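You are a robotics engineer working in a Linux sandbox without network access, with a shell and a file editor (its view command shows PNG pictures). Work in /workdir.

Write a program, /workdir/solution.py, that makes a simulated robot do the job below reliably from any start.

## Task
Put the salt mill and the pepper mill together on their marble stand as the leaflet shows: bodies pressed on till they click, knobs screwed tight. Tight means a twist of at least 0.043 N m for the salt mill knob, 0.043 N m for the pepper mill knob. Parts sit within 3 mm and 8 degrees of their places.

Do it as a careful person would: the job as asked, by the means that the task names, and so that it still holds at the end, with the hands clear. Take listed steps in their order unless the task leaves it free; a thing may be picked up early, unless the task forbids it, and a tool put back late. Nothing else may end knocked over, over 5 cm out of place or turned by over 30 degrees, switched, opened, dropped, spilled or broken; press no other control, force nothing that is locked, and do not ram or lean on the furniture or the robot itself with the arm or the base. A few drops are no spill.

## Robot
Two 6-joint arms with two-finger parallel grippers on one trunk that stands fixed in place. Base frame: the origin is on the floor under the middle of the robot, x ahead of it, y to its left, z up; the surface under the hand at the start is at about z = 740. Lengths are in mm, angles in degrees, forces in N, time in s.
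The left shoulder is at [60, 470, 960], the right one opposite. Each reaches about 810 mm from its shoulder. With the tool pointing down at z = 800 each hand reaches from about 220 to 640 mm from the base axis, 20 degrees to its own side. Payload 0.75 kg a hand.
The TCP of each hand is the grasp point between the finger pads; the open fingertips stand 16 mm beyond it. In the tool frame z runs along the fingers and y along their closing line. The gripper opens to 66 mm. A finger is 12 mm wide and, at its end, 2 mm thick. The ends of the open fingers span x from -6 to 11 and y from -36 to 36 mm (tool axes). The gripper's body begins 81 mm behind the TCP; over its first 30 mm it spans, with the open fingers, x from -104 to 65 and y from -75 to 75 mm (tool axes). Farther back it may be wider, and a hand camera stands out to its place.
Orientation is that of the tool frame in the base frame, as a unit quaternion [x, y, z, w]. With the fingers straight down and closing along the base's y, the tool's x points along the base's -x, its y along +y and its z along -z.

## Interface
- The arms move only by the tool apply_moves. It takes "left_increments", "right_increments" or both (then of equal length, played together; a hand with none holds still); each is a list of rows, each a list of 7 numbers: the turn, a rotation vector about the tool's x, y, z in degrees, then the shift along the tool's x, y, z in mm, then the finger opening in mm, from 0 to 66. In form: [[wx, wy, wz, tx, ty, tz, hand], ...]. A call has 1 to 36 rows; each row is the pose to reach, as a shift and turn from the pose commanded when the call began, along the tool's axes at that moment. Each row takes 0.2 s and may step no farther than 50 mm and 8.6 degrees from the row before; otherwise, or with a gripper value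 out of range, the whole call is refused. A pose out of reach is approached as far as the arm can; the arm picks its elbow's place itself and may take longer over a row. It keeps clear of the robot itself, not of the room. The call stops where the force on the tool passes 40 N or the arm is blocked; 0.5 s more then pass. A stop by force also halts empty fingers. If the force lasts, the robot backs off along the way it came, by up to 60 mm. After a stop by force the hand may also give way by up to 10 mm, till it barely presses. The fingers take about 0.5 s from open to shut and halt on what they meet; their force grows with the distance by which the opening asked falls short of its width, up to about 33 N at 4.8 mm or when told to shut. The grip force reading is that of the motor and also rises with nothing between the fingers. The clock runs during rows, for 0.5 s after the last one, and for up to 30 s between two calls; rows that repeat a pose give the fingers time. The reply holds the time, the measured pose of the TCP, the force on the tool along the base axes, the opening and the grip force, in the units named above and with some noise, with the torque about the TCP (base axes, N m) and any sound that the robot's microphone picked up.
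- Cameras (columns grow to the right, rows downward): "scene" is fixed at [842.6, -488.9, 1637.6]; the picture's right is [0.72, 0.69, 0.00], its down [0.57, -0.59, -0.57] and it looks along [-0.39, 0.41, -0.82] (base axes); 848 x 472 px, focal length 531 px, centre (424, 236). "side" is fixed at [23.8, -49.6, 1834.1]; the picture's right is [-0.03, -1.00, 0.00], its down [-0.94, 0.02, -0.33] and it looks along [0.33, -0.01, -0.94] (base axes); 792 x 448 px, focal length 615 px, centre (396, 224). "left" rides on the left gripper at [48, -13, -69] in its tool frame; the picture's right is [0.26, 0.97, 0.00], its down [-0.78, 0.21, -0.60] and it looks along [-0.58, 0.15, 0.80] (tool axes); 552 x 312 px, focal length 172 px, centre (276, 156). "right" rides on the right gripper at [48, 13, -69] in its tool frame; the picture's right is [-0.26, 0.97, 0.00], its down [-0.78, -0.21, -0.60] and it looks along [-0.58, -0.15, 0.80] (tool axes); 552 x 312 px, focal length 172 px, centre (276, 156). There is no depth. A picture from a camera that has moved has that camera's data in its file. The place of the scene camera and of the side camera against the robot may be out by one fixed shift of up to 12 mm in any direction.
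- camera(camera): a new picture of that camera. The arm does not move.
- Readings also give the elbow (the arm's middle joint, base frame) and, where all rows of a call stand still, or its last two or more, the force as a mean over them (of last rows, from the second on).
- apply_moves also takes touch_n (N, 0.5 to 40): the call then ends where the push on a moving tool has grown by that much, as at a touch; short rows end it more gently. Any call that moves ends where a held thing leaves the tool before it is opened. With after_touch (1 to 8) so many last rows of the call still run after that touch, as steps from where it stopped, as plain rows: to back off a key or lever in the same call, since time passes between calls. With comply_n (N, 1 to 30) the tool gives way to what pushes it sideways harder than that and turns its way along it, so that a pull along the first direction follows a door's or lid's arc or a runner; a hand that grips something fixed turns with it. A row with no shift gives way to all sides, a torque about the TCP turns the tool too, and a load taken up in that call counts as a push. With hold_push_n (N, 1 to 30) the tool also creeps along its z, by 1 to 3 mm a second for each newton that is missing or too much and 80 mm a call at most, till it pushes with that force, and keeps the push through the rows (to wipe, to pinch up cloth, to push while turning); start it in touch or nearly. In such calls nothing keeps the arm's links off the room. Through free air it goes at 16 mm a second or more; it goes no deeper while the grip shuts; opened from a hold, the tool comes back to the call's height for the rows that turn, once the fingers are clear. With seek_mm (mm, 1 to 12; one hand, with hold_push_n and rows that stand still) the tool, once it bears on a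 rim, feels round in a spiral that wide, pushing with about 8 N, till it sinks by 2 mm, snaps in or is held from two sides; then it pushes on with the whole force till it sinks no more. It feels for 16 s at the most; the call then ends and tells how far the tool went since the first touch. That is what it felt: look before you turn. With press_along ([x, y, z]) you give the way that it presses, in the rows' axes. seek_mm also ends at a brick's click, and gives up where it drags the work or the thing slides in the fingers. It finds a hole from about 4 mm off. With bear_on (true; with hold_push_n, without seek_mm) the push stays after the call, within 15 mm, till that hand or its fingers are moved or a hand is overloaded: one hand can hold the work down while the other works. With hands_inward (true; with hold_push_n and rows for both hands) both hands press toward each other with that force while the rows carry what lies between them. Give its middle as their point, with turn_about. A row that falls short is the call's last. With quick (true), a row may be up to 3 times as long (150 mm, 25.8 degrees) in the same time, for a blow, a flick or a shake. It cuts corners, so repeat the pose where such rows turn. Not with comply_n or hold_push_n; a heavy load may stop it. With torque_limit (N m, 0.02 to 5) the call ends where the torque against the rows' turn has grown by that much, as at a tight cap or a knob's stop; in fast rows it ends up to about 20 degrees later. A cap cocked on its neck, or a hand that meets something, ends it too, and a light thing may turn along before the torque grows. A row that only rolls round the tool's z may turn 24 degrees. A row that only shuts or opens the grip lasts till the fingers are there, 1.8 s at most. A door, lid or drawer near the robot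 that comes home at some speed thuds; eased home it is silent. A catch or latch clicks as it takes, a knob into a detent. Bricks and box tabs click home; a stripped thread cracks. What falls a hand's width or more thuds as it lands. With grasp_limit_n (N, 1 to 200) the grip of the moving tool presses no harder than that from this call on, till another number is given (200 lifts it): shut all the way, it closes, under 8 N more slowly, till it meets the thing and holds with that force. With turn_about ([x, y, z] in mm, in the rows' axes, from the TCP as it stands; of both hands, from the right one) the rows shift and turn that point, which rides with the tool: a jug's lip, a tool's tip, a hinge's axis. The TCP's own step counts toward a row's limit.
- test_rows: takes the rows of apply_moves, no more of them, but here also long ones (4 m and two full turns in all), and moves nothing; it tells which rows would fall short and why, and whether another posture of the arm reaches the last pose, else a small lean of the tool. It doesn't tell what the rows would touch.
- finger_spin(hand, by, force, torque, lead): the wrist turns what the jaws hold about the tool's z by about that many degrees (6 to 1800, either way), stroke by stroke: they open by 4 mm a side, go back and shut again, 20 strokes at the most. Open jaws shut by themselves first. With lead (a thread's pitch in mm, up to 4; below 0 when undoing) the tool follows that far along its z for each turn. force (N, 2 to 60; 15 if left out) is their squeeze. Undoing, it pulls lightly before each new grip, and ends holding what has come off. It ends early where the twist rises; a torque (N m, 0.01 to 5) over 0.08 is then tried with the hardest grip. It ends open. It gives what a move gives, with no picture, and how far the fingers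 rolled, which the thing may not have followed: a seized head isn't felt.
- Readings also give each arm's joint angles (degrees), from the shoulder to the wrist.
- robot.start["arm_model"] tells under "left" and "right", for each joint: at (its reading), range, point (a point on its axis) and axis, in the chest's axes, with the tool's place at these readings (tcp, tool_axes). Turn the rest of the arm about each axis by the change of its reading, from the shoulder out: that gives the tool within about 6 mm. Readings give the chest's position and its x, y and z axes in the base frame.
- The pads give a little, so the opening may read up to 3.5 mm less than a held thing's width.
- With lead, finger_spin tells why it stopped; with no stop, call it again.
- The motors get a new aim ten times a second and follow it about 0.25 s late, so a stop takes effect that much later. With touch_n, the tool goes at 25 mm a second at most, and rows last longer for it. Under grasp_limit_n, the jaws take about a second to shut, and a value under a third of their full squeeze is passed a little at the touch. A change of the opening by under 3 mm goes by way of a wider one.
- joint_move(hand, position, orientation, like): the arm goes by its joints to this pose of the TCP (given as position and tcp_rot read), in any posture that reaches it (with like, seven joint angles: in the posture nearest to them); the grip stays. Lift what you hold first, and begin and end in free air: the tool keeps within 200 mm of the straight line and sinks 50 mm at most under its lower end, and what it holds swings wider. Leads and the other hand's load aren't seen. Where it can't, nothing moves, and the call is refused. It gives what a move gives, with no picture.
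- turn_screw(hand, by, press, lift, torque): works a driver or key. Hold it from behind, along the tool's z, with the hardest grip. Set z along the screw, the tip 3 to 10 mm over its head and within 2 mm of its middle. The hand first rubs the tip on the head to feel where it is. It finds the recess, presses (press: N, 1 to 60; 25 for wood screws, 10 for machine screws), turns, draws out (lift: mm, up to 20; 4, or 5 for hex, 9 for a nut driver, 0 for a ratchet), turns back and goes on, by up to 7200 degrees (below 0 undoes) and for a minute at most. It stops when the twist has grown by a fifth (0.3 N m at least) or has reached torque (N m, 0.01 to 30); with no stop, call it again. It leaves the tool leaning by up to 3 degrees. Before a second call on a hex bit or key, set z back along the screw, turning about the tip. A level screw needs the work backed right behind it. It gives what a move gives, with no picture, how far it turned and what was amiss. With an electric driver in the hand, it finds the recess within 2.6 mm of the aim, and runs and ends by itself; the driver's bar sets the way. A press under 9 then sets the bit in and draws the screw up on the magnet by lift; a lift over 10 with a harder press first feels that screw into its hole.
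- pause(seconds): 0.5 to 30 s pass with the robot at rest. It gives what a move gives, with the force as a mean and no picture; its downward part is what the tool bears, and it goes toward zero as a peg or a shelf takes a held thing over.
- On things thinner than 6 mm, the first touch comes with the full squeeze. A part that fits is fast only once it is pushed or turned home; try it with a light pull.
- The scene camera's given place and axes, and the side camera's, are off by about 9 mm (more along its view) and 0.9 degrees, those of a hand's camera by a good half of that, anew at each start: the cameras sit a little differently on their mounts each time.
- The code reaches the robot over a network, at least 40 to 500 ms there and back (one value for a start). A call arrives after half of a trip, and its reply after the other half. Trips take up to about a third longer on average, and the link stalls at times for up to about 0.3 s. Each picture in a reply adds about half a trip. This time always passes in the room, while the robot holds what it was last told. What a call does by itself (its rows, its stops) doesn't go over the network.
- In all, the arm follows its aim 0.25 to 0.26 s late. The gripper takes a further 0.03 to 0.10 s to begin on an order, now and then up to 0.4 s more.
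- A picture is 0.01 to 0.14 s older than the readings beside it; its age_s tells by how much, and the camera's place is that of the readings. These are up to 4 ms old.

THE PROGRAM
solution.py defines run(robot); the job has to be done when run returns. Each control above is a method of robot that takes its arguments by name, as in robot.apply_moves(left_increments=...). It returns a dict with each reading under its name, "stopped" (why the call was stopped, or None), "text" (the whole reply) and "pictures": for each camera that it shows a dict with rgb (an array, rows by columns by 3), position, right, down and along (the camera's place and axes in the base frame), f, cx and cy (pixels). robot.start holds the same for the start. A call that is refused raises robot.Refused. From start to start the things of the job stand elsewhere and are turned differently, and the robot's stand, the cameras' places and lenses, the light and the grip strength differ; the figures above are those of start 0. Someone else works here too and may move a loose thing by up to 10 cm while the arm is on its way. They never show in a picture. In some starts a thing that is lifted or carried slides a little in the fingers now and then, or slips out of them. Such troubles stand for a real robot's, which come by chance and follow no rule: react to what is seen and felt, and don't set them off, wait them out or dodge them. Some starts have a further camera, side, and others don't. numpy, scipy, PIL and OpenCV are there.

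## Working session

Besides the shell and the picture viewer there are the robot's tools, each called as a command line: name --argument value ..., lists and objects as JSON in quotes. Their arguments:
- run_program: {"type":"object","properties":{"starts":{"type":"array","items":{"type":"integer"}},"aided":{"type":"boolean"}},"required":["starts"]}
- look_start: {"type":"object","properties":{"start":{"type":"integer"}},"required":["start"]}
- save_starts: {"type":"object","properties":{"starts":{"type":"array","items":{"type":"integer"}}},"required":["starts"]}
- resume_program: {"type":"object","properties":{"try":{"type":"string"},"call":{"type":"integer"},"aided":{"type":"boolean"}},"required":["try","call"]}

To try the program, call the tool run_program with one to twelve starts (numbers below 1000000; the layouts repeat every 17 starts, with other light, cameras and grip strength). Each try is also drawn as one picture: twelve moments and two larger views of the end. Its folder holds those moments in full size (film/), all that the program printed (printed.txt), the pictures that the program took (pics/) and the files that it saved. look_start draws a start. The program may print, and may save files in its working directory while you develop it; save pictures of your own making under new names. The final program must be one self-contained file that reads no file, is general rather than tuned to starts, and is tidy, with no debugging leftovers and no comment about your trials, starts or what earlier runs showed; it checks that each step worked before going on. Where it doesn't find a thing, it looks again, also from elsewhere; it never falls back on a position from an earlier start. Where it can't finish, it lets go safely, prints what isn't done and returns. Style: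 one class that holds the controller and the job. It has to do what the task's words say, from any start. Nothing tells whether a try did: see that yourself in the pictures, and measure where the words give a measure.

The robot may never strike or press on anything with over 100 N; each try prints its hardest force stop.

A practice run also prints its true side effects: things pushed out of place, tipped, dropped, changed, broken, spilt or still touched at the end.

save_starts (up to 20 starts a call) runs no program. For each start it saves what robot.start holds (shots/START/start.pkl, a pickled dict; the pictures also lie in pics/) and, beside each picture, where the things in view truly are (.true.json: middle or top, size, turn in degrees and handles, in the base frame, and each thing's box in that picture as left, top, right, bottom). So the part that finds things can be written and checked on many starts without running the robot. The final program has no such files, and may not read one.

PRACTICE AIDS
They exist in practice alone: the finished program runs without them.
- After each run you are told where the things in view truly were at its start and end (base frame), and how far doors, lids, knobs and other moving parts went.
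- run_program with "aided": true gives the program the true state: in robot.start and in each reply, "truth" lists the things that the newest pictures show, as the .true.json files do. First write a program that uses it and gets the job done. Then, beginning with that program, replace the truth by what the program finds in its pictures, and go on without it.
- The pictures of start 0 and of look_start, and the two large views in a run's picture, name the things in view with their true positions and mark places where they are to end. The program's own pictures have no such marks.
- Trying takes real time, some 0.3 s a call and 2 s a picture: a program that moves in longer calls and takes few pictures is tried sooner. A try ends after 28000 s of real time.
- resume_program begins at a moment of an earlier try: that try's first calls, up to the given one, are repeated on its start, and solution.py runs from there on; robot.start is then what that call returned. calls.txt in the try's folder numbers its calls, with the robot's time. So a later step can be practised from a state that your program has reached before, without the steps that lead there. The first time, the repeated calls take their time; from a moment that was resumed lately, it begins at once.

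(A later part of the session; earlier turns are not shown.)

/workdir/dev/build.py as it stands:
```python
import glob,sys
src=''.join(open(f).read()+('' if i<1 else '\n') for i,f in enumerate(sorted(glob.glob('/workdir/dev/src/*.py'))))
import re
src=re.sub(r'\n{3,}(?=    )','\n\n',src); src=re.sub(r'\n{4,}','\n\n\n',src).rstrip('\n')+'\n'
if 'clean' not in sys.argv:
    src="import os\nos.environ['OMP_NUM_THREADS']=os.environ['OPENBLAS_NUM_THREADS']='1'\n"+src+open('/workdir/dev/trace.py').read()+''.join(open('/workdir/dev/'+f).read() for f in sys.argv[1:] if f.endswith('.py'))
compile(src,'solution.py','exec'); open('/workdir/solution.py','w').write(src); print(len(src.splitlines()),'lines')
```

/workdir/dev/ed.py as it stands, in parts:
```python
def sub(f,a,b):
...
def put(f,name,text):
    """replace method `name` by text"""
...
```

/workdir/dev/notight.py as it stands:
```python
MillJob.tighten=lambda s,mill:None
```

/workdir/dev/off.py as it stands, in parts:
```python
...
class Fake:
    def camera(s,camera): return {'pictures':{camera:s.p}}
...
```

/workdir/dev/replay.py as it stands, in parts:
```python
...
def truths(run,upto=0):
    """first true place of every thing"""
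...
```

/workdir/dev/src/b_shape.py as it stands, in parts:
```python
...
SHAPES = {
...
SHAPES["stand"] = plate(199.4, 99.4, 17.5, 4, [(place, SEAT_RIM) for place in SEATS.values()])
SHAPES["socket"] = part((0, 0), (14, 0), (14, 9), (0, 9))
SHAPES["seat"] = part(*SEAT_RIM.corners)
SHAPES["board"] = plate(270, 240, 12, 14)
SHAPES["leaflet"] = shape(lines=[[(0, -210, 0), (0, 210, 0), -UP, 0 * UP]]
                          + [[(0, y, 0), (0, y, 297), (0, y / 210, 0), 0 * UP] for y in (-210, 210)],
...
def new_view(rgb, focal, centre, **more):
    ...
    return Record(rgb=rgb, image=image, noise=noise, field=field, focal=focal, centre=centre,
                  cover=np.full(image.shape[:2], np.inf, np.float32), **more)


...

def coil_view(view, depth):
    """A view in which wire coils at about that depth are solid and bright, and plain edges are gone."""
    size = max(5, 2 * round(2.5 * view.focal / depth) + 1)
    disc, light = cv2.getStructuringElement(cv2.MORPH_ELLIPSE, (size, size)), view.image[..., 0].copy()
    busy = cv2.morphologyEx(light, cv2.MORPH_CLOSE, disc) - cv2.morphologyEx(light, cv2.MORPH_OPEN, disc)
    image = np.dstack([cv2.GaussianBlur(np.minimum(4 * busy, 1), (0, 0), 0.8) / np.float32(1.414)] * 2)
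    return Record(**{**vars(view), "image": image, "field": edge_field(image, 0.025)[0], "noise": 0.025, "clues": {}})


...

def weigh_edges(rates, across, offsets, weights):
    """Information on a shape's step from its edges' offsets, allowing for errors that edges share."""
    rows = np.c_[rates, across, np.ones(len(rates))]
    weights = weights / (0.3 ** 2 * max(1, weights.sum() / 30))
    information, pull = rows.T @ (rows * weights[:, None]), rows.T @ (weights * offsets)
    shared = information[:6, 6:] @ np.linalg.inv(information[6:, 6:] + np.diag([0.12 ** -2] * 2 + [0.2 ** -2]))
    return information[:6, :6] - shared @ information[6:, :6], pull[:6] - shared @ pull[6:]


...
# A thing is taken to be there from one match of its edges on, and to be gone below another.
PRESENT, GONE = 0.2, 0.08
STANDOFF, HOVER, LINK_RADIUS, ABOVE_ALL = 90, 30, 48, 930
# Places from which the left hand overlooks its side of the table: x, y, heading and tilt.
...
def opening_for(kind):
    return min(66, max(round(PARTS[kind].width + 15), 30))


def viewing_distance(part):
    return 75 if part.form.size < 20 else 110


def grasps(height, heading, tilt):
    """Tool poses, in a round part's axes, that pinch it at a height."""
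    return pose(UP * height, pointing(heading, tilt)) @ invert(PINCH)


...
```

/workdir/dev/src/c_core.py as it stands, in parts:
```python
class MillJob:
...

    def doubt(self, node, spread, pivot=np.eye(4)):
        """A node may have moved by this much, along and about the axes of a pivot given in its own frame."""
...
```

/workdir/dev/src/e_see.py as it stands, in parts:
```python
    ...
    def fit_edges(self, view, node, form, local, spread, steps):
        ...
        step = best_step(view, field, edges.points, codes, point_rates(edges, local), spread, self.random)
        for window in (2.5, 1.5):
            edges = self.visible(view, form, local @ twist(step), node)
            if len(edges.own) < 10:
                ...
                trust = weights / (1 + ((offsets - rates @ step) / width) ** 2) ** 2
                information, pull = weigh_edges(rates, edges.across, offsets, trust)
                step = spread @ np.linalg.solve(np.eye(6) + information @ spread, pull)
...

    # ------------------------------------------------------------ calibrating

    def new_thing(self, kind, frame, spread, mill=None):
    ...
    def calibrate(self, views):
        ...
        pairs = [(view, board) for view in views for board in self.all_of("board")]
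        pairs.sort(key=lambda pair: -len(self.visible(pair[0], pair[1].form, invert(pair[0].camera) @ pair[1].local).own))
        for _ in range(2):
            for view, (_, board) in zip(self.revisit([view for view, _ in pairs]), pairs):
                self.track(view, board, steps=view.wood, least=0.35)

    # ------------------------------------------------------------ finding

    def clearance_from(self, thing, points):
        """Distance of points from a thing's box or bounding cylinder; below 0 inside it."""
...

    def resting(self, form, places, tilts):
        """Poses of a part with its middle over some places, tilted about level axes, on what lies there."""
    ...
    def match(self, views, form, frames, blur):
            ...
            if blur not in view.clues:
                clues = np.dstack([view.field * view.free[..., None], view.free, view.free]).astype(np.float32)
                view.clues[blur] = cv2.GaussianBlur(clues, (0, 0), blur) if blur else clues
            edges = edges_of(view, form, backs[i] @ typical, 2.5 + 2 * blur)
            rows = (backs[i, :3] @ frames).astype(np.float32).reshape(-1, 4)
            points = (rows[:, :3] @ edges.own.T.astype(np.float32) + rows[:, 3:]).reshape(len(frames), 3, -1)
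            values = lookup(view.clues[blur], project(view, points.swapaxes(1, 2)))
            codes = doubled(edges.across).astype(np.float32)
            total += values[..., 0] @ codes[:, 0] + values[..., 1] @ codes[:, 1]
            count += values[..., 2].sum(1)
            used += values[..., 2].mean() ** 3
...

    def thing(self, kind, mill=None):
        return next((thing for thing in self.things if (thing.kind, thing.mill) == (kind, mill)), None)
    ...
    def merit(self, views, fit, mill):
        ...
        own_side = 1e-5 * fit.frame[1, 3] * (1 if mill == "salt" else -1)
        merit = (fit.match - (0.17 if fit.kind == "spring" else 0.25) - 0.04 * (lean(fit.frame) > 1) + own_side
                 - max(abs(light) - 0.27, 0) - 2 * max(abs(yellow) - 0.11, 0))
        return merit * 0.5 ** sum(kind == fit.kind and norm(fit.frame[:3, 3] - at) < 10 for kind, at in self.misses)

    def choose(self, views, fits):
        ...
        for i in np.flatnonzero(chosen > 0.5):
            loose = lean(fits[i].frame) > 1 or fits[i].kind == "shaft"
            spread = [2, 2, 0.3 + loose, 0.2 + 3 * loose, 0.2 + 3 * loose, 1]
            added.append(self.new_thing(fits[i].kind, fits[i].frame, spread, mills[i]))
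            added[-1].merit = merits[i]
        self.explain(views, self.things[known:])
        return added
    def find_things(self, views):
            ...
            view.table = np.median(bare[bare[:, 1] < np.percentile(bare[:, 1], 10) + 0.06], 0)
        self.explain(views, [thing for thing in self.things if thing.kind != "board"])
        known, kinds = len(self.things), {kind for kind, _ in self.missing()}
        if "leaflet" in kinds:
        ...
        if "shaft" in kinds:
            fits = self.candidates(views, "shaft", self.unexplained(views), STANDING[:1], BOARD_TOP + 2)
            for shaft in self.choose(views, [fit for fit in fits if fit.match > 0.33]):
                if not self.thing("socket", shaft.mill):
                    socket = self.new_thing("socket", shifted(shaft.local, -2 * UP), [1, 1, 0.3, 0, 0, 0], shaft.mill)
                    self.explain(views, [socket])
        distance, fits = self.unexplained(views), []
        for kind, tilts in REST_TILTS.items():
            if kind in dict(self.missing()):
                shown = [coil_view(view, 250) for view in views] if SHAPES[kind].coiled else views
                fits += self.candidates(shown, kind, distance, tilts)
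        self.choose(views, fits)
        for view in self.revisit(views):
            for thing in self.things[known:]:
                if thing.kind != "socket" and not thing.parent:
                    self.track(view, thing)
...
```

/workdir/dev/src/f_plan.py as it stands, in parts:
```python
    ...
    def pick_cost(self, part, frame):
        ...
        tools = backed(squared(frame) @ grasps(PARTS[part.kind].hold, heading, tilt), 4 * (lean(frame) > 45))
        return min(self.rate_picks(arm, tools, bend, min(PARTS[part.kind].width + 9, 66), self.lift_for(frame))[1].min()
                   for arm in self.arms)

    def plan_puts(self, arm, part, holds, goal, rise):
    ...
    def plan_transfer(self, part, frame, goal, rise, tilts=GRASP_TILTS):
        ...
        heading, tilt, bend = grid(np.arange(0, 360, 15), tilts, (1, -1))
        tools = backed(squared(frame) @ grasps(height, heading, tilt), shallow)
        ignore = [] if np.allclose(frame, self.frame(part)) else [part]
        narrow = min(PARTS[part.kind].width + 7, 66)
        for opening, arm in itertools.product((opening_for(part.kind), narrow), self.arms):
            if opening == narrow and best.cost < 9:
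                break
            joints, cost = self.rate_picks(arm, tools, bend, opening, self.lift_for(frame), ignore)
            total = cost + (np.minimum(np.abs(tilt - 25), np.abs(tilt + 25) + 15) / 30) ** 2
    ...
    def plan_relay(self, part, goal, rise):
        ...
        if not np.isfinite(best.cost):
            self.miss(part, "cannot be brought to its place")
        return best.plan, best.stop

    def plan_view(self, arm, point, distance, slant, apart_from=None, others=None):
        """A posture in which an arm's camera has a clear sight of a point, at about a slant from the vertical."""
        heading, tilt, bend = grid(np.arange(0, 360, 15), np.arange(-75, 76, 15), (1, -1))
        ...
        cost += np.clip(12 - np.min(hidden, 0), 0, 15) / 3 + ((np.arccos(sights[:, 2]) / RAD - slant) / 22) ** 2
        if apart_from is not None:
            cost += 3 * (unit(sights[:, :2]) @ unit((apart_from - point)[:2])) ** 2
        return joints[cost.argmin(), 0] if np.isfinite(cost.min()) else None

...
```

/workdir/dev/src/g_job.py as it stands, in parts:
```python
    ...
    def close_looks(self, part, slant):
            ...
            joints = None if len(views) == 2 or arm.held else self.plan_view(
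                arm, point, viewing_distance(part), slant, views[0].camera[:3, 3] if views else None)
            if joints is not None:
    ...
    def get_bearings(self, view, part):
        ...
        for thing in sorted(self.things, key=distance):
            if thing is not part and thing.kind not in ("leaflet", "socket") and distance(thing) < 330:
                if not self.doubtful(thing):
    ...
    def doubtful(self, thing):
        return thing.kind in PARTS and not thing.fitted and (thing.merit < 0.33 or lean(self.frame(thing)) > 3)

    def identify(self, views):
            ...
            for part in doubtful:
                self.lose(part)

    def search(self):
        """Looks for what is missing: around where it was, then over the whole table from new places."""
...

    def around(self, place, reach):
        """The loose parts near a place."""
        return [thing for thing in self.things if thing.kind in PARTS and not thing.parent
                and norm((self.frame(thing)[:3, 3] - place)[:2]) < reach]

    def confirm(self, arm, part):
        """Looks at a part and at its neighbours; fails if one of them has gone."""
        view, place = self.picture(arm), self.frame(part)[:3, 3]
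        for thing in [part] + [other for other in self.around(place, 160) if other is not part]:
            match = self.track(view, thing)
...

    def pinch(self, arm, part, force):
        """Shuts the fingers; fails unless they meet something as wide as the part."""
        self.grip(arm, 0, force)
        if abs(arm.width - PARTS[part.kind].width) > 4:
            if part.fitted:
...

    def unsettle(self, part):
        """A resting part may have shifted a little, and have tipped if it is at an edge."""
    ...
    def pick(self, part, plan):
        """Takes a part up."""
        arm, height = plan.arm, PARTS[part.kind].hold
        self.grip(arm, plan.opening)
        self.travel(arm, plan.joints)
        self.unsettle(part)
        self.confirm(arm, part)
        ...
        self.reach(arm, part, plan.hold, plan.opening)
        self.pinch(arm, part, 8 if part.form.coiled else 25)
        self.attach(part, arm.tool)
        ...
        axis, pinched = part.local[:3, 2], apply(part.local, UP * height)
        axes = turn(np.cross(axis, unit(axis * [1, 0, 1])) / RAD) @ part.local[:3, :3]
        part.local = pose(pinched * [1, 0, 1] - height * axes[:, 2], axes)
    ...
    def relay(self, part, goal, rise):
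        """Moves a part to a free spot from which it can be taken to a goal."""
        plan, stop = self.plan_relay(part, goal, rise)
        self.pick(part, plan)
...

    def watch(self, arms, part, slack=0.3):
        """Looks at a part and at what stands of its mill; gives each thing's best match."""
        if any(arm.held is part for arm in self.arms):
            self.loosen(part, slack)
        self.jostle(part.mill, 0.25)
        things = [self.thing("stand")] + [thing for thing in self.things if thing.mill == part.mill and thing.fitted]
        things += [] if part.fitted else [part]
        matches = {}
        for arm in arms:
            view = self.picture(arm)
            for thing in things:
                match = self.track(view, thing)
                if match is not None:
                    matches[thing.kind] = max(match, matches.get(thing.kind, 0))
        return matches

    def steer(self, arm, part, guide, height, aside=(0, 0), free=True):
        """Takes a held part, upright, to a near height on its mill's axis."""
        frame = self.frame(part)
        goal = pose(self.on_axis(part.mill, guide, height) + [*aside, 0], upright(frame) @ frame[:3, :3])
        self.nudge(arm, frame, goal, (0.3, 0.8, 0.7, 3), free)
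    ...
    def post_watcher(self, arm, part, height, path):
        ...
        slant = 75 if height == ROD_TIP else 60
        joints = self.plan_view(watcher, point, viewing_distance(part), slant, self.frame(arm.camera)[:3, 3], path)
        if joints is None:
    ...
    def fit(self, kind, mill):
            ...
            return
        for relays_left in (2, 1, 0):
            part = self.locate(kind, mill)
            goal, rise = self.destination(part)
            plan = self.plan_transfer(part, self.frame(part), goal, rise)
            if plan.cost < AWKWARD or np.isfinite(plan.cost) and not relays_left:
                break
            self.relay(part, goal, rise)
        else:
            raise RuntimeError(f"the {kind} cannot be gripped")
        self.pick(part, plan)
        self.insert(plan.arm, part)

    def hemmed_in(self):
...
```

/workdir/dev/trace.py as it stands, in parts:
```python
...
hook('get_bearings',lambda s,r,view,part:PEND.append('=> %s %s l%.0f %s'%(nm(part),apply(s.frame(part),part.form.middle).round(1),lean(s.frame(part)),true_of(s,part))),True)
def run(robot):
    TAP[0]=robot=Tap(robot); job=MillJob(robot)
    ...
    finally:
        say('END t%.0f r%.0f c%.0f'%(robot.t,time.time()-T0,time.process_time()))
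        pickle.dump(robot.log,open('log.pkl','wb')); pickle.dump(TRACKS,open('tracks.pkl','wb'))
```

View /workdir/v/a.png

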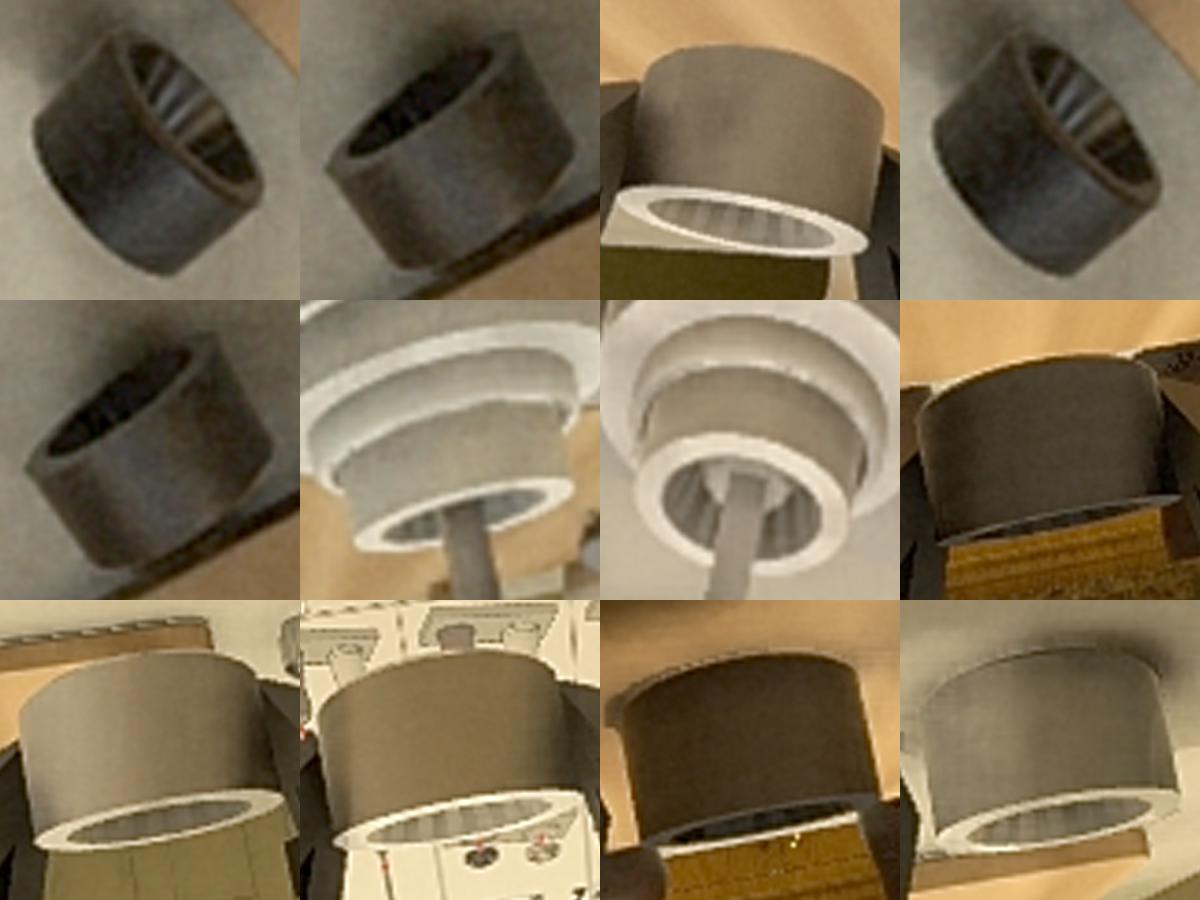

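```bash
cd /workdir/dev; cp -r src src_036; cat > x4.py <<'EOF'
from ed import *
# memory
sub('e_','''                clues = np.dstack([view.field * view.free[..., None], view.free, view.free]).astype(np.float32)
                view.clues[blur] = cv2.GaussianBlur(clues, (0, 0), blur) if blur else clues
''','''                clues = np.dstack([(1 + view.field) / 2, np.ones_like(view.field)]) * view.free[..., None]
                clues = cv2.GaussianBlur(clues, (0, 0), blur) if blur else clues
                view.clues[blur] = np.round(254 * clues).astype(np.uint8)
''')
sub('e_','''            values = lookup(view.clues[blur], project(view, points.swapaxes(1, 2)))
            codes = doubled(edges.across).astype(np.float32)
            total += values[..., 0] @ codes[:, 0] + values[..., 1] @ codes[:, 1]
''','''            values = lookup(view.clues[blur], project(view, points.swapaxes(1, 2))) / np.float32(254)
            codes = doubled(edges.across)
            weights = np.c_[2 * codes, -codes.sum(1), np.zeros(len(codes))].astype(np.float32)
            total += values.reshape(len(frames), -1) @ weights.ravel()
''')
sub('b_','''    return Record(**{**vars(view), "image": image, "field": edge_field(image, 0.025)[0], "noise": 0.025, "clues": {}})''',
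'''    return Record(**{**vars(view), "field": edge_field(image, 0.025)[0], "clues": {}})''')
sub('b_','np.full(image.shape[:2], np.inf, np.float32)','np.full(image.shape[:2], np.inf, np.float16)')
sub('e_','''                shown = [coil_view(view, 250) for view in views] if SHAPES[kind].coiled else views
                fits += self.candidates(shown, kind, distance, tilts)
''','''                fits += self.candidates(coil_views(views) if SHAPES[kind].coiled else views, kind, distance, tilts)
''')
sub('b_','''def coil_view(view, depth):
    """A view in which wire coils at about that depth are solid and bright, and plain edges are gone."""
    size = max(5, 2 * round(2.5 * view.focal / depth) + 1)
    disc, light = cv2.getStructuringElement(cv2.MORPH_ELLIPSE, (size, size)), view.image[..., 0].copy()
''','''def coil_view(view):
    """A view in which wire coils are solid and bright, and plain edges are gone."""
    view.clues.clear()
    disc, light = cv2.getStructuringElement(cv2.MORPH_ELLIPSE, (5, 5)), view.image[..., 0].copy()
''')
sub('e_','''                fits += self.candidates(coil_views(views) if SHAPES[kind].coiled else views, kind, distance, tilts)
''','''                shown = list(map(coil_view, views)) if SHAPES[kind].coiled else views
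                fits += self.candidates(shown, kind, distance, tilts)
''')
# depth from size
sub('b_','''def weigh_edges(rates, across, offsets, weights):
    """Information on a shape's step from its edges' offsets, allowing for errors that edges share."""
    rows = np.c_[rates, across, np.ones(len(rates))]
''','''def weigh_edges(rates, across, offsets, weights, unsure):
    """Information on a shape's step from its edges' offsets, allowing for errors that edges share.

    One of these is a shift that cannot be told from an error in the shape's size.
    """
    rows = np.c_[rates, 0.12 * across, np.full(len(rates), 0.2), rates[:, :3] @ unsure]
''')
sub('b_','np.linalg.inv(information[6:, 6:] + np.diag([0.12 ** -2] * 2 + [0.2 ** -2]))','np.linalg.inv(information[6:, 6:] + np.eye(4))')
sub('e_','''        for window in (2.5, 1.5):
''','''        unsure = (form.middle - invert(local)[:3, 3]) * SIZE_SPREAD / form.size * (node.kind in PARTS)
        for window in (2.5, 1.5):
''')
sub('e_','weigh_edges(rates, edges.across, offsets, trust)','weigh_edges(rates, edges.across, offsets, trust, unsure)')
sub('b_','PRESENT, GONE = 0.2, 0.08','PRESENT, GONE = 0.2, 0.08\nSIZE_SPREAD = 2.0')
# boards' fittings
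sub('b_','''SHAPES["socket"] = part((0, 0), (14, 0), (14, 9), (0, 9))
''','''SHAPES["socket"] = part((0, 0), (14, 0), (14, 9), (0, 9))
SHAPES["peg"] = part((0, 0), (4.5, 0), (4.5, 10), (0, 10))
FITTINGS = {"socket": 82, "peg": -82}
''')
sub('e_','''                self.track(view, board, steps=view.wood, least=0.35)
''','''                self.track(view, board, steps=view.wood, least=0.35)
        for board, (kind, ahead) in itertools.product(self.all_of("board"), FITTINGS.items()):
            place = pose([0, ahead * np.sign(board.local[0, 1]), 0])
            self.reset(self.new_thing(kind, place, np.zeros(6)), board, place, np.zeros(6))
''')
sub('e_','''        self.explain(views, [thing for thing in self.things if thing.kind != "board"])
''','''        self.explain(views, [thing for thing in self.things if thing.kind not in ("board", "socket")])
''')
sub('e_','''            fits = self.candidates(views, "shaft", self.unexplained(views), STANDING[:1], BOARD_TOP + 2)
            for shaft in self.choose(views, [fit for fit in fits if fit.match > 0.33]):
                if not self.thing("socket", shaft.mill):
                    socket = self.new_thing("socket", shifted(shaft.local, -2 * UP), [1, 1, 0.3, 0, 0, 0], shaft.mill)
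                    self.explain(views, [socket])
''','''            self.choose(views, self.shaft_candidates(views))
        self.explain(views, self.all_of("socket"))
''')
sub('e_','''    def thing(self, kind, mill=None):''','''    def shaft_candidates(self, views):
        """Poses of shafts that stand in the boards' sockets."""
        def frames_of(tries):
            return pose(np.c_[tries, np.full(len(tries), BOARD_TOP + 2)])

        return [self.polish(views, "shaft", frames_of, self.frame(socket)[:2, 3], np.full(2, 3.0), (1, 1, 0, 0))
                for socket in self.all_of("socket")]

    def thing(self, kind, mill=None):''')
sub('e_','''                if thing.kind != "socket" and not thing.parent:''','''                if not thing.parent:''')
sub('e_','''        merit = (fit.match - (0.17 if fit.kind == "spring" else 0.25) - 0.04 * (lean(fit.frame) > 1) + own_side
                 - max(abs(light) - 0.27, 0) - 2 * max(abs(yellow) - 0.11, 0))
        return merit * 0.5 ** sum(kind == fit.kind and norm(fit.frame[:3, 3] - at) < 10 for kind, at in self.misses)
''','''        chance = (0.17 if fit.kind == "spring" else 0.25) + (0.15 if fit.kind == "shaft" else 0.04) * (lean(fit.frame) > 1)
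        merit = fit.match - chance + own_side - max(abs(light) - 0.27, 0) - 2 * max(abs(yellow) - 0.11, 0)
        return merit * 0.5 ** sum(kind == fit.kind and norm(fit.frame[:3, 3] - at) < 40 for kind, at in self.misses)
''')
sub('g_','''thing.kind not in ("leaflet", "socket") and distance(thing) < 330:''','''thing.kind not in ("leaflet", *FITTINGS) and distance(thing) < 330:''')
sub('g_','''        return thing.kind in PARTS and not thing.fitted and (thing.merit < 0.33 or lean(self.frame(thing)) > 3)
''','''        faint = thing.merit < 0.33 and thing.kind != "shaft"
        return thing.kind in PARTS and not thing.fitted and (faint or lean(self.frame(thing)) > 3)
''')
sub('f_','''            self.miss(part, "cannot be brought to its place")
''','''            self.lose(part)
            raise RuntimeError(f"the {part.kind} cannot be brought to its place")
''')
# views
sub('f_','''    def plan_view(self, arm, point, distance, slant, apart_from=None, others=None):
        """A posture in which an arm's camera has a clear sight of a point, at about a slant from the vertical."""''',
'''    def plan_view(self, arm, point, distance, slant, shunned, others=None):
        """A posture that gives a clear sight of a point, at about a slant from the vertical and not along some lines."""''')
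sub('f_','''        if apart_from is not None:
            cost += 3 * (unit(sights[:, :2]) @ unit((apart_from - point)[:2])) ** 2
''','''        cost += sum(4 * (sights @ unit(line)) ** 4 for line in shunned)
''')
sub('g_','''slant, views[0].camera[:3, 3] if views else None)''','''slant, [view.camera[:3, 3] - point for view in views])''')
sub('g_','''        joints = self.plan_view(watcher, point, viewing_distance(part), slant, self.frame(arm.camera)[:3, 3], path)''',
'''        own_sight = (self.frame(arm.camera) - self.frame(arm.tool) @ PINCH)[:3, 3]
        shunned = [own_sight] + [self.frame(arm.tool)[:3, 1]] * bool(part.form.size < 20)
        joints = self.plan_view(watcher, point, viewing_distance(part), slant, shunned, path)''')
put('g_','watch','''
    def watch(self, arms, part, slack=0.3):
        """Looks at a part and at what stands of its mill, the best seen first; gives each thing's best match."""
        holders = [arm.tool for arm in self.arms if arm.held is part]
        if holders:
            self.loosen(part, slack)
        self.jostle(part.mill, 0.25)
        things = [thing for thing in self.things if thing is not part
                  and (thing.kind in ("stand", "board") or thing.mill == part.mill and thing.fitted)]
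        matches = {}
        for arm in arms:
            view = self.picture(arm)
            for thing in sorted(things, key=lambda thing: -self.showing(view, thing)) + [part]:
                match = self.track(view, thing, least=0.4 if thing.kind == "board" else 0.22)
                if thing is part and holders and match is not None and match < 0.3:
                    match = max(match, self.recapture(view, part, [part] + holders))
                if match is not None:
                    matches[thing.kind] = max(match, matches.get(thing.kind, 0))
        return matches
''')
sub('e_','''    # ------------------------------------------------------------ calibrating
''','''    def recapture(self, view, thing, nodes):
        """Tracks a thing again, allowing that some nodes are farther off than was thought, if it then matches well."""
        before = self.cov.copy()
        for node in nodes:
            self.doubt(node, [2, 2, 2, 0.3, 0.3, 0.3])
        match = self.track(view, thing, least=0.38) or 0
        if match <= 0.38:
            self.cov = before
        return match * (match > 0.38)

    def showing(self, view, thing):
        """How many points on a thing's edges are in sight."""
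        return len(self.visible(view, thing.form, invert(self.frame(view.arm.camera)) @ self.frame(thing), thing).own)

    # ------------------------------------------------------------ calibrating
''')
sub('e_','''        pairs.sort(key=lambda pair: -len(self.visible(pair[0], pair[1].form, invert(pair[0].camera) @ pair[1].local).own))
''','''        pairs.sort(key=lambda pair: -self.showing(*pair))
''')
sub('e_','invert(self.frame(view.arm.camera)) @ self.frame(thing), thing).own)','invert(view.camera) @ self.frame(thing), thing).own)')
# flips and off-centre pinches
sub('c_','''    def doubt(self, node''','''    def turn_round(self, part):
        """Takes the other end of a part for its top."""
        flip = pose(UP * part.form.height, about(0, 180))
        part.local = part.local @ flip
        self.cov[part.at] = carry_over(flip) @ self.cov[part.at]
        self.cov[:, part.at] = self.cov[:, part.at] @ carry_over(flip).T

    def doubt(self, node''')
sub('g_','''            plan = self.plan_transfer(part, self.frame(part), goal, rise)
            if plan.cost < AWKWARD''','''            plan = self.plan_transfer(part, self.frame(part), goal, rise)
            if kind in ("ring", "spring") and lean(self.frame(part)) > 45:
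                self.turn_round(part)
                turned = self.plan_transfer(part, self.frame(part), goal, rise)
                if turned.cost < plan.cost:
                    plan = turned
                else:
                    self.turn_round(part)
            if plan.cost < AWKWARD''')
sub('f_','''        tools = backed(squared(frame) @ grasps(height, heading, tilt), shallow)
        ignore = [] if np.allclose(frame, self.frame(part)) else [part]
        narrow = min(PARTS[part.kind].width + 7, 66)
        for opening, arm in itertools.product((opening_for(part.kind), narrow), self.arms):
            if opening == narrow and best.cost < 9:
                break
''','''        centred = backed(squared(frame) @ grasps(height, heading, tilt), shallow)
        ignore = [] if np.allclose(frame, self.frame(part)) else [part]
        for (opening, aside, enough), arm in itertools.product(ways_to_straddle(part.kind), self.arms):
            if best.cost < enough:
                break
            tools = centred @ pose([0, aside, 0])
''')
sub('f_','''        return min(self.rate_picks(arm, tools, bend, min(PARTS[part.kind].width + 9, 66), self.lift_for(frame))[1].min()
                   for arm in self.arms)
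''','''        best = np.inf
        for (opening, aside, enough), arm in itertools.product(ways_to_straddle(part.kind), self.arms):
            if best >= enough:
                costs = self.rate_picks(arm, tools @ pose([0, aside, 0]), bend, opening, self.lift_for(frame))[1]
                best = min(best, costs.min())
        return best
''')
sub('b_','''def viewing_distance''','''def ways_to_straddle(kind):
    """Openings and sideways shifts of the fingers round a part; each is tried unless a cost is below its third number."""
    narrow, wide = (min(PARTS[kind].width + room, 66) for room in (7, 13))
    aside = (wide - PARTS[kind].width) / 2 - 0.7
    return [(opening_for(kind), 0, 0), (narrow, 0, 9), (wide, aside, 14), (wide, -aside, 14)]


def viewing_distance''')
s=open('trace.py').read()
s=s.replace("def run(robot):","""import fcntl,random
def gate(name):
    f=getattr(MillJob,name)
    def g(s,*a):
        h=None
        while h is None and TAP[0] is not None:
            for i in range(GATES):
                c=open('/tmp/gate%d'%i,'w')
                try: fcntl.flock(c,fcntl.LOCK_EX|fcntl.LOCK_NB); h=c; break
                except OSError: c.close()
            else: time.sleep(3)
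        try: return f(s,*a)
        finally:
            import gc,ctypes; gc.collect(); ctypes.CDLL('libc.so.6').malloc_trim(0)
            if h: h.close()
    setattr(MillJob,name,g)
GATES=5; gate('take_stock'); gate('search')
hook('recapture',lambda s,r,*a:PEND.append('RECAP%.2f'%r),True)
def run(robot):""").replace("say('END t%.0f r%.0f c%.0f'%(robot.t,time.time()-T0,time.process_time()))","import resource; say('END t%.0f r%.0f c%.0f m%d'%(robot.t,time.time()-T0,time.process_time(),resource.getrusage(0).ru_maxrss//1024))")
open('trace.py','w').write(s)
EOF
python x4.py && python build.py notight.py; head -20 off.py; cat /tmp/s1.log /tmp/s2.log; python t40.py
```

```text
2293 lines
import glob,pickle,sys,time
exec(compile(''.join(open(f).read() for f in sorted(glob.glob('/workdir/dev/src/*.py'))),'mill','exec'))
from data import load
from view import sheet
import lay
np.set_printoptions(precision=2,suppress=True,linewidth=200)
RUNS={s:f'028_start{s+17}' if s<9 else f'029_start{s+17}' for s in range(17)}
class Fake:
    def camera(s,camera): return {'pictures':{camera:s.p}}
def setup(run,cls=None):
    D=load(run); r=Fake(); r.start=dict(D[0][3]); r.start['pictures']={c:p for i,c,p,l,T in D if i==0}
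    j=(cls or MillJob)(r); views=[]; TT={}
    for i,c,p,l,T in D:
        for t in T or []: TT[t['name'],tuple(t['centre'])]=t
        if i==0 or l[c+'_grip_width']<60: continue
        j.read(l); r.p=p; views.append(j.picture(j.arms[c=='right']))
    j.truth=list(TT.values()); return j,views
def draw(j,v,things=None,scale=1.5,cam=None):
    im=cv2.resize((255*(v.rgb[:,:,::-1]/255.)**.7).astype(np.uint8),None,fx=scale,fy=scale,interpolation=cv2.INTER_CUBIC)
    for t in things or j.things:
Looking round: stopped (right hand): the force on the tool passed its limit at 40 N (the readings are from after the stop); the commanded pose is now the measured one.
pepper body: stopped (right hand): the force on the tool passed its limit at 40 N (the readings are from after the stop); the commanded pose is now the measured one.
pepper body: the body slipped out of the fingers.
pepper body: stopped (right hand): the held thing left the tool; the commanded pose is now the measured one.
Both mills are together, their knobs tight.
036_start8 1333
rss 244 22
rss 268
rss 372 46.739970207214355
[(array([451., 228.]), np.float64(91.0)), (array([ 457., -308.]), np.float64(91.0))]
```

```bash
cd /workdir/dev; cat > ev.py <<'EOF'
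"""open-loop check of watch(): python ev.py old|new PATTERN"""
from snap import *
def truth_of(T,kind,at):
    c=[x for x in T if kind in x['name'] and (kind!='ring' or 'burr' in x['name'])]
    return min(c,key=lambda x:norm(np.array(x['centre'])-at)) if c else None
def evaluate(path,old=False,most=4,cls=None):
    run=os.path.basename(path).rsplit('_',1)[0]; G=own_code(run) if old else None
    j,m=load(path,run,G['MillJob'] if old else cls); r=j.robot; part=m['part']; arms=m['arms']; out=[]; slack=1.5; holder=arms[0]; T=[]
    if old:
        for t in j.nodes:
            if hasattr(t,'form'): t.form=G['SHAPES'][t.kind]
    while len(out)<most:
        name,kw,rep=r.L[r.n+1]
        if name=='camera':
            n0=r.n; ms=j.watch(arms,part,slack); slack=.5
            T=sum([r.L[k][2].get('truth') or [] for k in range(r.n,n0,-1)],[])
            guide=j.thing('stand') if part.kind=='foot' else j.thing('foot' if part.kind=='shaft' else 'shaft',part.mill)
            mid=lambda t:apply(j.frame(t),t.form.middle if t.kind!='stand' else -UP*7)
            a,b=truth_of(T,part.kind,mid(part)),truth_of(T,guide.kind,mid(guide))
            if a and b: out.append((mid(part)-mid(guide)-(np.array(a['centre'])-b['centre']),ms.get(part.kind,0)))
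        else:
            r.n+=1; j.read(rep)
            if holder.width>PARTS[part.kind].width+5: break
    return part,len(arms),out
if __name__=='__main__':
    E=[]
    for p in sorted(glob.glob(f'snap/*{sys.argv[2]}*_w*.pkl')):
        rows=[]
        for old in ([True,False] if sys.argv[1]=='both' else [sys.argv[1]=='old']):
            part,n,out=evaluate(p,old); rows.append(' '.join('%.1f/%+.1f'%(norm(e[:2]),e[2]) for e,_ in out[1:]))
            E.append((old,part.kind,np.mean([norm(e[:2]) for e,_ in out[1:]]),np.mean([abs(e[2]) for e,_ in out[1:]])))
        print(p[9:-4],part.kind[:4],n,' | '.join(rows),flush=True)
    for old in (True,False):
        for k in PARTS:
            e=np.array([x[2:] for x in E if x[0]==old and x[1]==k])
            if len(e): print('old' if old else 'new',k,np.nanmean(e,0),np.nanmax(e,0))
EOF
export OMP_NUM_THREADS=1 OPENBLAS_NUM_THREADS=1; cat /tmp/s1.log | tail -1; (python ev.py both start8 > /tmp/e1.log 2>&1 &) ; python ev.py both start2 2>&1 | grep -v "^old\|^new"; sleep 20; grep -v "^old\|^new" /tmp/e1.log
```

```text
036_start2 1160
start2_w0205 foot 2 2.5/+1.7 0.4/+0.9 0.3/+0.9 | 2.4/+1.7 0.3/+0.6 0.6/+0.6
start2_w0263 foot 2 0.8/+1.5 0.8/+1.1 0.7/+2.1 | 0.7/+1.2 0.8/+0.6 0.3/+1.3
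start2_w0311 shaf 2 1.1/-0.4 0.8/-0.2 1.2/+0.1 | 0.5/-0.2 0.5/+0.0 0.1/+0.8
start2_w0363 shaf 2 1.0/+0.1 1.1/-0.6 1.0/-0.4 | 1.1/+0.5 0.9/-0.0 0.8/+0.1
start2_w0444 ring 2 0.3/-0.7 0.5/-0.7 | 0.4/+0.2 0.8/+0.1
start2_w0498 ring 1 0.3/+0.4 1.0/-0.1 | 0.3/-0.2 1.1/-0.5
start2_w0550 spri 2 2.2/-1.1 1.2/-1.1 | 0.5/-0.8 0.8/-0.7
start2_w0749 body 2 0.4/+0.4 0.4/-0.1 1.2/+0.6 | 0.8/+0.1 0.5/-0.2 0.7/-0.2
start2_w0818 bush 2 2.2/-1.0 1.6/-0.3 0.8/+0.8 | 2.1/+1.2 1.8/+0.9 0.8/+2.0
start2_w0872 top 2 0.9/+0.4 0.3/+0.3 0.9/-0.4 | 0.9/+0.6 0.2/+0.5 1.0/-0.3
start2_w0931 knob 2 0.5/+1.5 0.1/+2.7 0.5/+2.7 | 0.7/+0.4 0.3/+1.5 0.5/+0.4
start8_w0233 foot 2 0.8/+2.1 0.4/+1.9 0.3/+1.1 | 1.6/+0.8 0.5/+1.0 0.2/+0.1
start8_w0281 foot 2 1.1/+1.0 1.6/+0.8 1.2/+1.4 | 0.6/+1.3 1.3/+0.8 0.9/+1.1
start8_w0327 shaf 2 1.2/+0.1 1.1/+0.6 0.8/+0.2 | 1.4/-0.4 1.3/+0.7 1.4/-0.1
start8_w0374 shaf 2 0.6/-0.4 0.3/-0.5 | 0.6/-0.7 0.6/-0.6
start8_w0420 ring 1 0.9/+0.4 1.6/+1.6 | 1.9/-0.3 2.4/+0.6
start8_w0466 ring 1 1.3/+0.3 0.1/+0.2 | 0.8/-0.1 0.2/-0.5
start8_w0516 spri 2 1.8/-0.8 1.3/-0.5 | 1.3/+0.4 1.2/+0.8
start8_w0569 spri 2 1.3/-1.0 0.7/-1.2 0.5/-0.6 | 0.6/-0.7 0.4/-1.0 0.5/-0.7
start8_w0629 body 2 1.5/-0.1 1.8/-0.3 0.7/+0.1 | 1.4/+0.6 1.5/+1.1 1.8/+1.5
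start8_w0759 body 2 1.6/+1.2 0.9/+0.7 0.6/-0.7 | 1.5/-0.2 2.3/-0.9 0.4/-2.4
start8_w0830 bush 2 1.3/+0.1 1.5/-0.1 0.7/+0.8 | 1.8/+0.1 1.3/+0.6 0.3/+0.2
start8_w0887 bush 2 2.6/-1.1 2.8/-1.2 3.4/-0.9 | 0.7/-0.5 0.7/+0.2 1.1/-0.2
start8_w0945 top 2 0.5/-0.6 0.6/+0.1 | 0.7/-0.4 1.4/+0.4
start8_w1002 top 2 0.8/+0.2 2.0/+0.1 2.3/-0.1 | 0.6/-0.3 1.4/-0.7 1.7/-0.2
start8_w1064 knob 2 0.8/+2.9 1.1/+3.6 0.8/+4.5 | 0.7/-0.5 1.2/-0.2 0.6/+0.9
start8_w1289 knob 2 106.5/+21.0 105.4/+7.6 107.2/+3.6 | 106.4/+19.8 105.3/+6.3 107.2/+0.5
```

```bash
cd /workdir/dev; cat > t42.py <<'EOF'
from snap import *
j,m=load('snap/036_start2_f0584.pkl','036_start2')
p=j.thing('spring','pepper'); goal,rise=j.destination(p)
for k in range(2):
    t=time.time(); f=j.frame(p); pl=j.plan_transfer(p,f,goal,rise)
    print(f[:3,3].round(1),f[:3,2].round(2),'cost',pl.cost,time.time()-t, (pl.arm.side,pl.opening,pl.pick_cost,(invert(pl.hold)@pose(UP*16))[:3,3].round(1),(f@pl.hold)[:3,:3].round(2)) if np.isfinite(pl.cost) else '')
    print('pick_cost',j.pick_cost(p,f))
    j.turn_round(p)
b=[b for b in j.all_of('board') if j.frame(b)[1,3]<0][0]; print(j.clearance_from(b,apply(j.frame(p),np.outer([0,11,22],UP))))
print(FINGER)
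EOF
python t42.py; grep -n "def hand_skin" -A16 src/*.py | cut -d- -f3-
```

```text
src/b_shape.py:163:def hand_skin(opening):
    """Points all over the gripper, and how much room each needs."""
    points = []
    for corners in [finger for piece in FINGER for finger in both_fingers(piece, opening)] + PALM:
        box, gap = corners.reshape(2, 2, 2, 3), 6 - 0.11 * corners[:, 2].mean()
        shares = np.array(grid(*(np.linspace(0, 1, int(norm(np.diff(box, axis=i)).max() / gap) + 2) for i in range(3))))
        shares = shares[:, (shares % 1 == 0).any(0)]
        points.append(np.einsum("in,jn,kn,ijkd->nd", *np.stack([1 - shares, shares], 1), box))
    points = np.concatenate(points)
    return points, np.clip(0.09 * (5 - points[:, 2]), 0, 10)


def finger_shape(opening):
    ends = both_fingers(FINGER_EDGES[:, :2], opening)
    return shape(lines=[np.concatenate([end, FINGER_EDGES[:, 2:] * [1, sign, 1]], 1)
                        for end, sign in zip(ends, (1, -1))])
Traceback (most recent call last):
  File "/workdir/dev/t42.py", line 3, in <module>
    p=j.thing('spring','pepper'); goal,rise=j.destination(p)
                                            ~~~~~~~~~~~~~^^^
  File "mill", line 1840, in destination
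AttributeError: 'NoneType' object has no attribute 'kind'
```

```bash
cd /workdir/dev; sed -i "s/^p=j.thing('spring','pepper');/l=[t for t in j.lost if t.kind=='spring'][0]; j.lost=[]; j.things.append(l); p=l;/" t42.py; python t42.py 2>&1 | head -40
```

```text
[ 578.7 -345.6  744.3] [-0.23 -0.97 -0.  ] cost inf 1.2763240337371826 
pick_cost inf
[ 573.8 -367.   744.3] [0.23 0.97 0.  ] cost inf 0.272599458694458 
pick_cost inf
[12.09  9.58  7.07]
[array([[ -0.5,   0. ,  15.6],
       [ -0.5,   2.3,  15.6],
       [ 10. ,   0. ,  15.6],
       [ 10. ,   2.3,  15.6],
       [-20. ,   5.4, -38. ],
       [-20. ,  24. , -38. ],
       [ 21. ,   5.4, -38. ],
       [ 21. ,  24. , -38. ]]), array([[-20. ,   5.4, -38. ],
       [-20. ,  24. , -38. ],
       [ 21. ,   5.4, -38. ],
       [ 21. ,  24. , -38. ],
       [-24. ,   6.3, -48. ],
       [-24. ,  25. , -48. ],
       [ 30. ,   6.3, -48. ],
       [ 30. ,  25. , -48. ]]), array([[-24. ,   6.3, -48. ],
       [-24. ,  25. , -48. ],
       [ 30. ,   6.3, -48. ],
       [ 30. ,  25. , -48. ],
       [-24. ,   7.3, -58. ],
       [-24. ,  26. , -58. ],
       [ 28. ,   7.3, -58. ],
       [ 28. ,  26. , -58. ]]), array([[-24. ,   7.3, -58. ],
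       [-24. ,  26. , -58. ],
       [ 22. ,   7.3, -58. ],
       [ 22. ,  26. , -58. ],
       [-22. ,   8. , -72. ],
       [-22. ,  27. , -72. ],
       [ 22. ,   8. , -72. ],
       [ 22. ,  27. , -72. ]])]
```

```bash
cd /workdir/dev; cat > x5.py <<'EOF'
from ed import *
sub('b_','''def ways_to_straddle(kind):
    """Openings and sideways shifts of the fingers round a part; each is tried unless a cost is below its third number."""
    narrow, wide = (min(PARTS[kind].width + room, 66) for room in (7, 13))
    aside = (wide - PARTS[kind].width) / 2 - 0.7
    return [(opening_for(kind), 0, 0), (narrow, 0, 9), (wide, aside, 14), (wide, -aside, 14)]
''','''def ways_to_straddle(kind, endwise=False):
    """Openings of the fingers round a part, each with a shift of the tool and the cost from which on it is tried."""
    if endwise:
        return [(opening_for(kind), [aside, 0, 0], 0) for aside in (0, 3, -3)]
    narrow, wide = (min(PARTS[kind].width + room, 66) for room in (7, 13))
    aside = (wide - PARTS[kind].width) / 2 - 0.7
    return [(opening_for(kind), [0, 0, 0], 0), (narrow, [0, 0, 0], 9), (wide, [0, aside, 0], 14), (wide, [0, -aside, 0], 14)]
''')
sub('b_','return min(66, max(round(PARTS[kind].width + 15), 30))','return min(66, max(round(PARTS[kind].width + 15), 32))')
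sub('b_','''def grasps(height, heading, tilt):
    """Tool poses, in a round part's axes, that pinch it at a height."""
    return pose(UP * height, pointing(heading, tilt)) @ invert(PINCH)
''','''def grasps(height, heading, tilt, endwise=False):
    """Tool poses, in a round part's axes, that pinch it across at a height, or from end to end."""
    return pose(UP * height, pointing(heading, tilt) @ about(2, 90 * endwise)) @ invert(PINCH)
''')
sub('f_','''tools @ pose([0, aside, 0]), bend''','''tools @ pose(aside), bend''')
put('f_','plan_transfer','''
    def plan_transfer(self, part, frame, goal, rise, tilts=GRASP_TILTS, endwise=False):
        """The best grasp with which one arm can take a part from a pose to a goal, and its cost."""
        best, height = Record(cost=np.inf), part.form.height / 2 if endwise else PARTS[part.kind].hold
        pinches = np.array([apply(end, UP * height) for end in (frame, goal)])
        shallow = np.clip(10.5 - pinches[:, 2] + self.ground(pinches)[0], 0, 5).max()
        heading, tilt, bend = grid(np.arange(0, 360, 15), tilts, (1, -1))
        centred = backed(squared(frame) @ grasps(height, heading, tilt, endwise), shallow)
        ignore = [] if np.allclose(frame, self.frame(part)) else [part]
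        for (opening, aside, enough), arm in itertools.product(ways_to_straddle(part.kind, endwise), self.arms):
            if best.cost < enough:
                break
            tools = centred @ pose(aside)
            joints, cost = self.rate_picks(arm, tools, bend, opening, self.lift_for(frame), ignore)
            total = cost + (np.minimum(np.abs(tilt - 25), np.abs(tilt + 25) + 15) / 30) ** 2
            able = np.unique(tilt[total < min(total.min() + 12, best.cost)])
            if len(able):
                puts = self.plan_puts(arm, part, backed(grasps(height, 0, able, endwise), shallow), goal, rise)
                onward = dict(zip(able, (puts.cost[puts.which == which].min() for which in range(len(able)))))
                total += [1.5 * onward.get(angle, np.inf) for angle in tilt]
                i = total.argmin()
                if total[i] < best.cost:
                    best = Record(arm=arm, hold=invert(frame) @ tools[i], joints=joints[i, 0], opening=opening,
                                  endwise=endwise, cost=total[i], pick_cost=cost[i])
        return best
''')
put('f_','plan_relay','''
    def plan_relay(self, part):
        """A grasp that gets a part to a pose on a free spot from which it can go on to its mill.

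        The part is stood up if that can be done; else it is laid down so that it is easier to get at.
        A small one that lies too close to something is taken by its ends.
        """
        frame, best = self.frame(part), Record(cost=np.inf)
        endwise = not np.isfinite(self.pick_cost(part, frame))
        if endwise and (part.form.size > 20 or lean(frame) < 45):
            return best
        for stop in self.resting_places(part):
            if best.cost < 20 or np.isfinite(best.cost) and lean(stop) > lean(best.stop) + 45:
                break
            tilts = (-90, 90) if endwise else ALL_TILTS if lean(stop) > 45 else GRASP_TILTS
            plan = self.plan_transfer(part, frame, stop, HOVER, tilts, endwise)
            if plan.cost < best.cost:
                plan.stop, plan.cost = stop, plan.cost + self.plan_transfer(part, stop, *self.destination(part)).cost
                best = min(best, plan, key=lambda option: option.cost)
        return best
''')
put('g_','relay','''
    def relay(self, part):
        """Moves a part to a free spot from which it can be taken to its mill, or else moves a neighbour away."""
        place = self.frame(part)[:3, 3]
        for thing in [part] + [other for other in self.around(place, 100) if other is not part]:
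            plan = self.plan_relay(thing)
            if np.isfinite(plan.cost):
                self.pick(thing, plan)
                self.set_down(plan.arm, plan.stop)
                self.park(*self.arms)
                return
        self.lose(part)
        raise RuntimeError(f"the {part.kind} cannot be brought to its place")
''')
put('g_','around','''
    def around(self, place, reach):
        """The loose parts near a place, the nearest first."""
        def distance(thing):
            return norm((self.frame(thing)[:3, 3] - place)[:2])

        loose = [thing for thing in self.things if thing.kind in PARTS and not thing.parent]
        return sorted((thing for thing in loose if distance(thing) < reach), key=distance)
''')
sub('g_','            self.relay(part, goal, rise)\n','            self.relay(part)\n')
sub('g_','for relays_left in (2, 1, 0):','for relays_left in (3, 2, 1, 0):')
sub('g_','''        part = self.locate(kind, mill)
        self.relay(part, *self.destination(part))
''','''        self.relay(self.locate(kind, mill))
''')
sub('g_','''    def pinch(self, arm, part, force):''','''    def pinch(self, arm, part, force, endwise=False):''')
sub('g_','if abs(arm.width - PARTS[part.kind].width) > 4:','if abs(arm.width - (part.form.height if endwise else PARTS[part.kind].width)) > 4:')
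sub('g_','self.pinch(arm, part, 8 if part.form.coiled else 25)','self.pinch(arm, part, 8 if part.form.coiled else 25, plan.endwise)')
sub('g_','''        arm, height = plan.arm, PARTS[part.kind].hold
''','''        arm, height = plan.arm, part.form.height / 2 if plan.endwise else PARTS[part.kind].hold
''')
sub('g_','unit(axis * [1, 0, 1])) / RAD)','unit(axis * ([0, 1, 0] if plan.endwise else [1, 0, 1]))) / RAD)')
EOF
python x5.py; cat > t42.py <<'EOF'
from snap import *
j,m=load('snap/036_start2_f0584.pkl','036_start2')
p=[t for t in j.lost if t.kind=='spring'][0]; j.lost=[]; j.things.append(p)
def show(p):
    t=time.time(); f=j.frame(p); pl=j.plan_relay(p)
    print(p.kind,f[:3,3].round(1),'cost',pl.cost,time.time()-t, (pl.arm.side,pl.opening,pl.endwise,pl.pick_cost,(invert(pl.hold)@pose(UP*11))[:3,3].round(1),(f@pl.hold)[:3,2].round(2),pl.stop[:3,2:].T.round(1)) if np.isfinite(pl.cost) else '')
    return pl
show(p)
for o in j.around(j.frame(p)[:3,3],100)[1:2]:
    pl=show(o); o.local=pl.stop
show(p)
EOF
python t42.py 2>&1 | head -40
```

```text
spring [ 578.7 -345.6  744.3] cost inf 9.231206178665161 
bush [ 595.9 -321.1  739.5] cost 2.522922042906734 4.158714532852173 ('right', 52, False, np.float64(0.9853726584362515), array([ 1.7, -0. , 11.7]), array([ 0.42,  0.  , -0.91]), array([[  0.,   0.,   1.],
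       [500.,   0., 740.]]))
spring [ 578.7 -345.6  744.3] cost 9.915160288796837 6.858448266983032 ('right', 32, True, np.float64(1.9551564374289694), array([-0., -0., 14.]), array([ 0.,  0., -1.]), array([[   0. ,   -1. ,    0. ],
       [ 500. , -109. ,  746.1]]))
```

```bash
cd /workdir/dev; cat > x6.py <<'EOF'
from ed import *
sub('e_','''            loose = lean(fits[i].frame) > 1 or fits[i].kind == "shaft"
            spread = [2, 2, 0.3 + loose, 0.2 + 3 * loose, 0.2 + 3 * loose, 1]
            added.append(self.new_thing(fits[i].kind, fits[i].frame, spread, mills[i]))
            added[-1].merit = merits[i]
''','''            added.append(self.new_thing(fits[i].kind, fits[i].frame, np.zeros(6), mills[i]))
            added[-1].merit = merits[i]
            self.unsettle(added[-1], 2, 3 * (lean(fits[i].frame) > 1 or fits[i].kind == "shaft"))
''')
put('g_','unsettle','')
sub('e_','''    def resting(self''','''    def unsettle(self, thing, shift, tip):
        """A resting thing may be off sideways by a shift, and be tipped by an angle if it is at an edge."""
        frame = self.frame(thing)
        middle, lying = apply(frame, thing.form.middle), lean(frame) > 70
        if tip and thing.kind != "shaft":
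            tip *= self.ground(middle[None])[1][0] < (thing.form.size if lying else thing.form.radius + 3)
        spread = [shift, shift, 0.3 + (tip > 0), 0.3 + tip, 0.3 + tip, 1 + 2 * lying]
        self.doubt(thing, spread, invert(frame) @ pose(middle))

    def resting(self''')
s=open('src/g_job.py').read(); assert s.count('self.unsettle(part)')==2
s=s.replace('self.unsettle(part)','self.unsettle(part, 1.5, 3 if part.kind == "shaft" else 10)',1).replace('self.unsettle(part)','self.unsettle(part, 1.5, 10)'); open('src/g_job.py','w').write(s)
EOF
python x6.py; python build.py; export OMP_NUM_THREADS=1 OPENBLAS_NUM_THREADS=1; cat > t43.py <<'EOF'
from replay import *
import resource
for run in sys.argv[1:]:
    j,V=load_views(run,94); j.calibrate(V); t=time.time(); j.find_things(V); print(run,time.time()-t,j.missing(),resource.getrusage(0).ru_maxrss//1024); compare(j,truths(run))
EOF
python t43.py 036_start10; rm -f /tmp/gate*; pgrep -fa python | head
```

```text
2304 lines
  File "/workdir/dev/t43.py", line 4, in <module>
    j,V=load_views(run,94); j.calibrate(V); t=time.time(); j.find_things(V); print(run,time.time()-t,j.missing(),resource.getrusage(0).ru_maxrss//1024); compare(j,truths(run))
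                                                           ~~~~~~~~~~~~~^^^
  File "mill", line 1348, in find_things
  File "mill", line 1333, in choose
  File "mill", line 1138, in unsettle
AttributeError: 'types.SimpleNamespace' object has no attribute 'radius'
```

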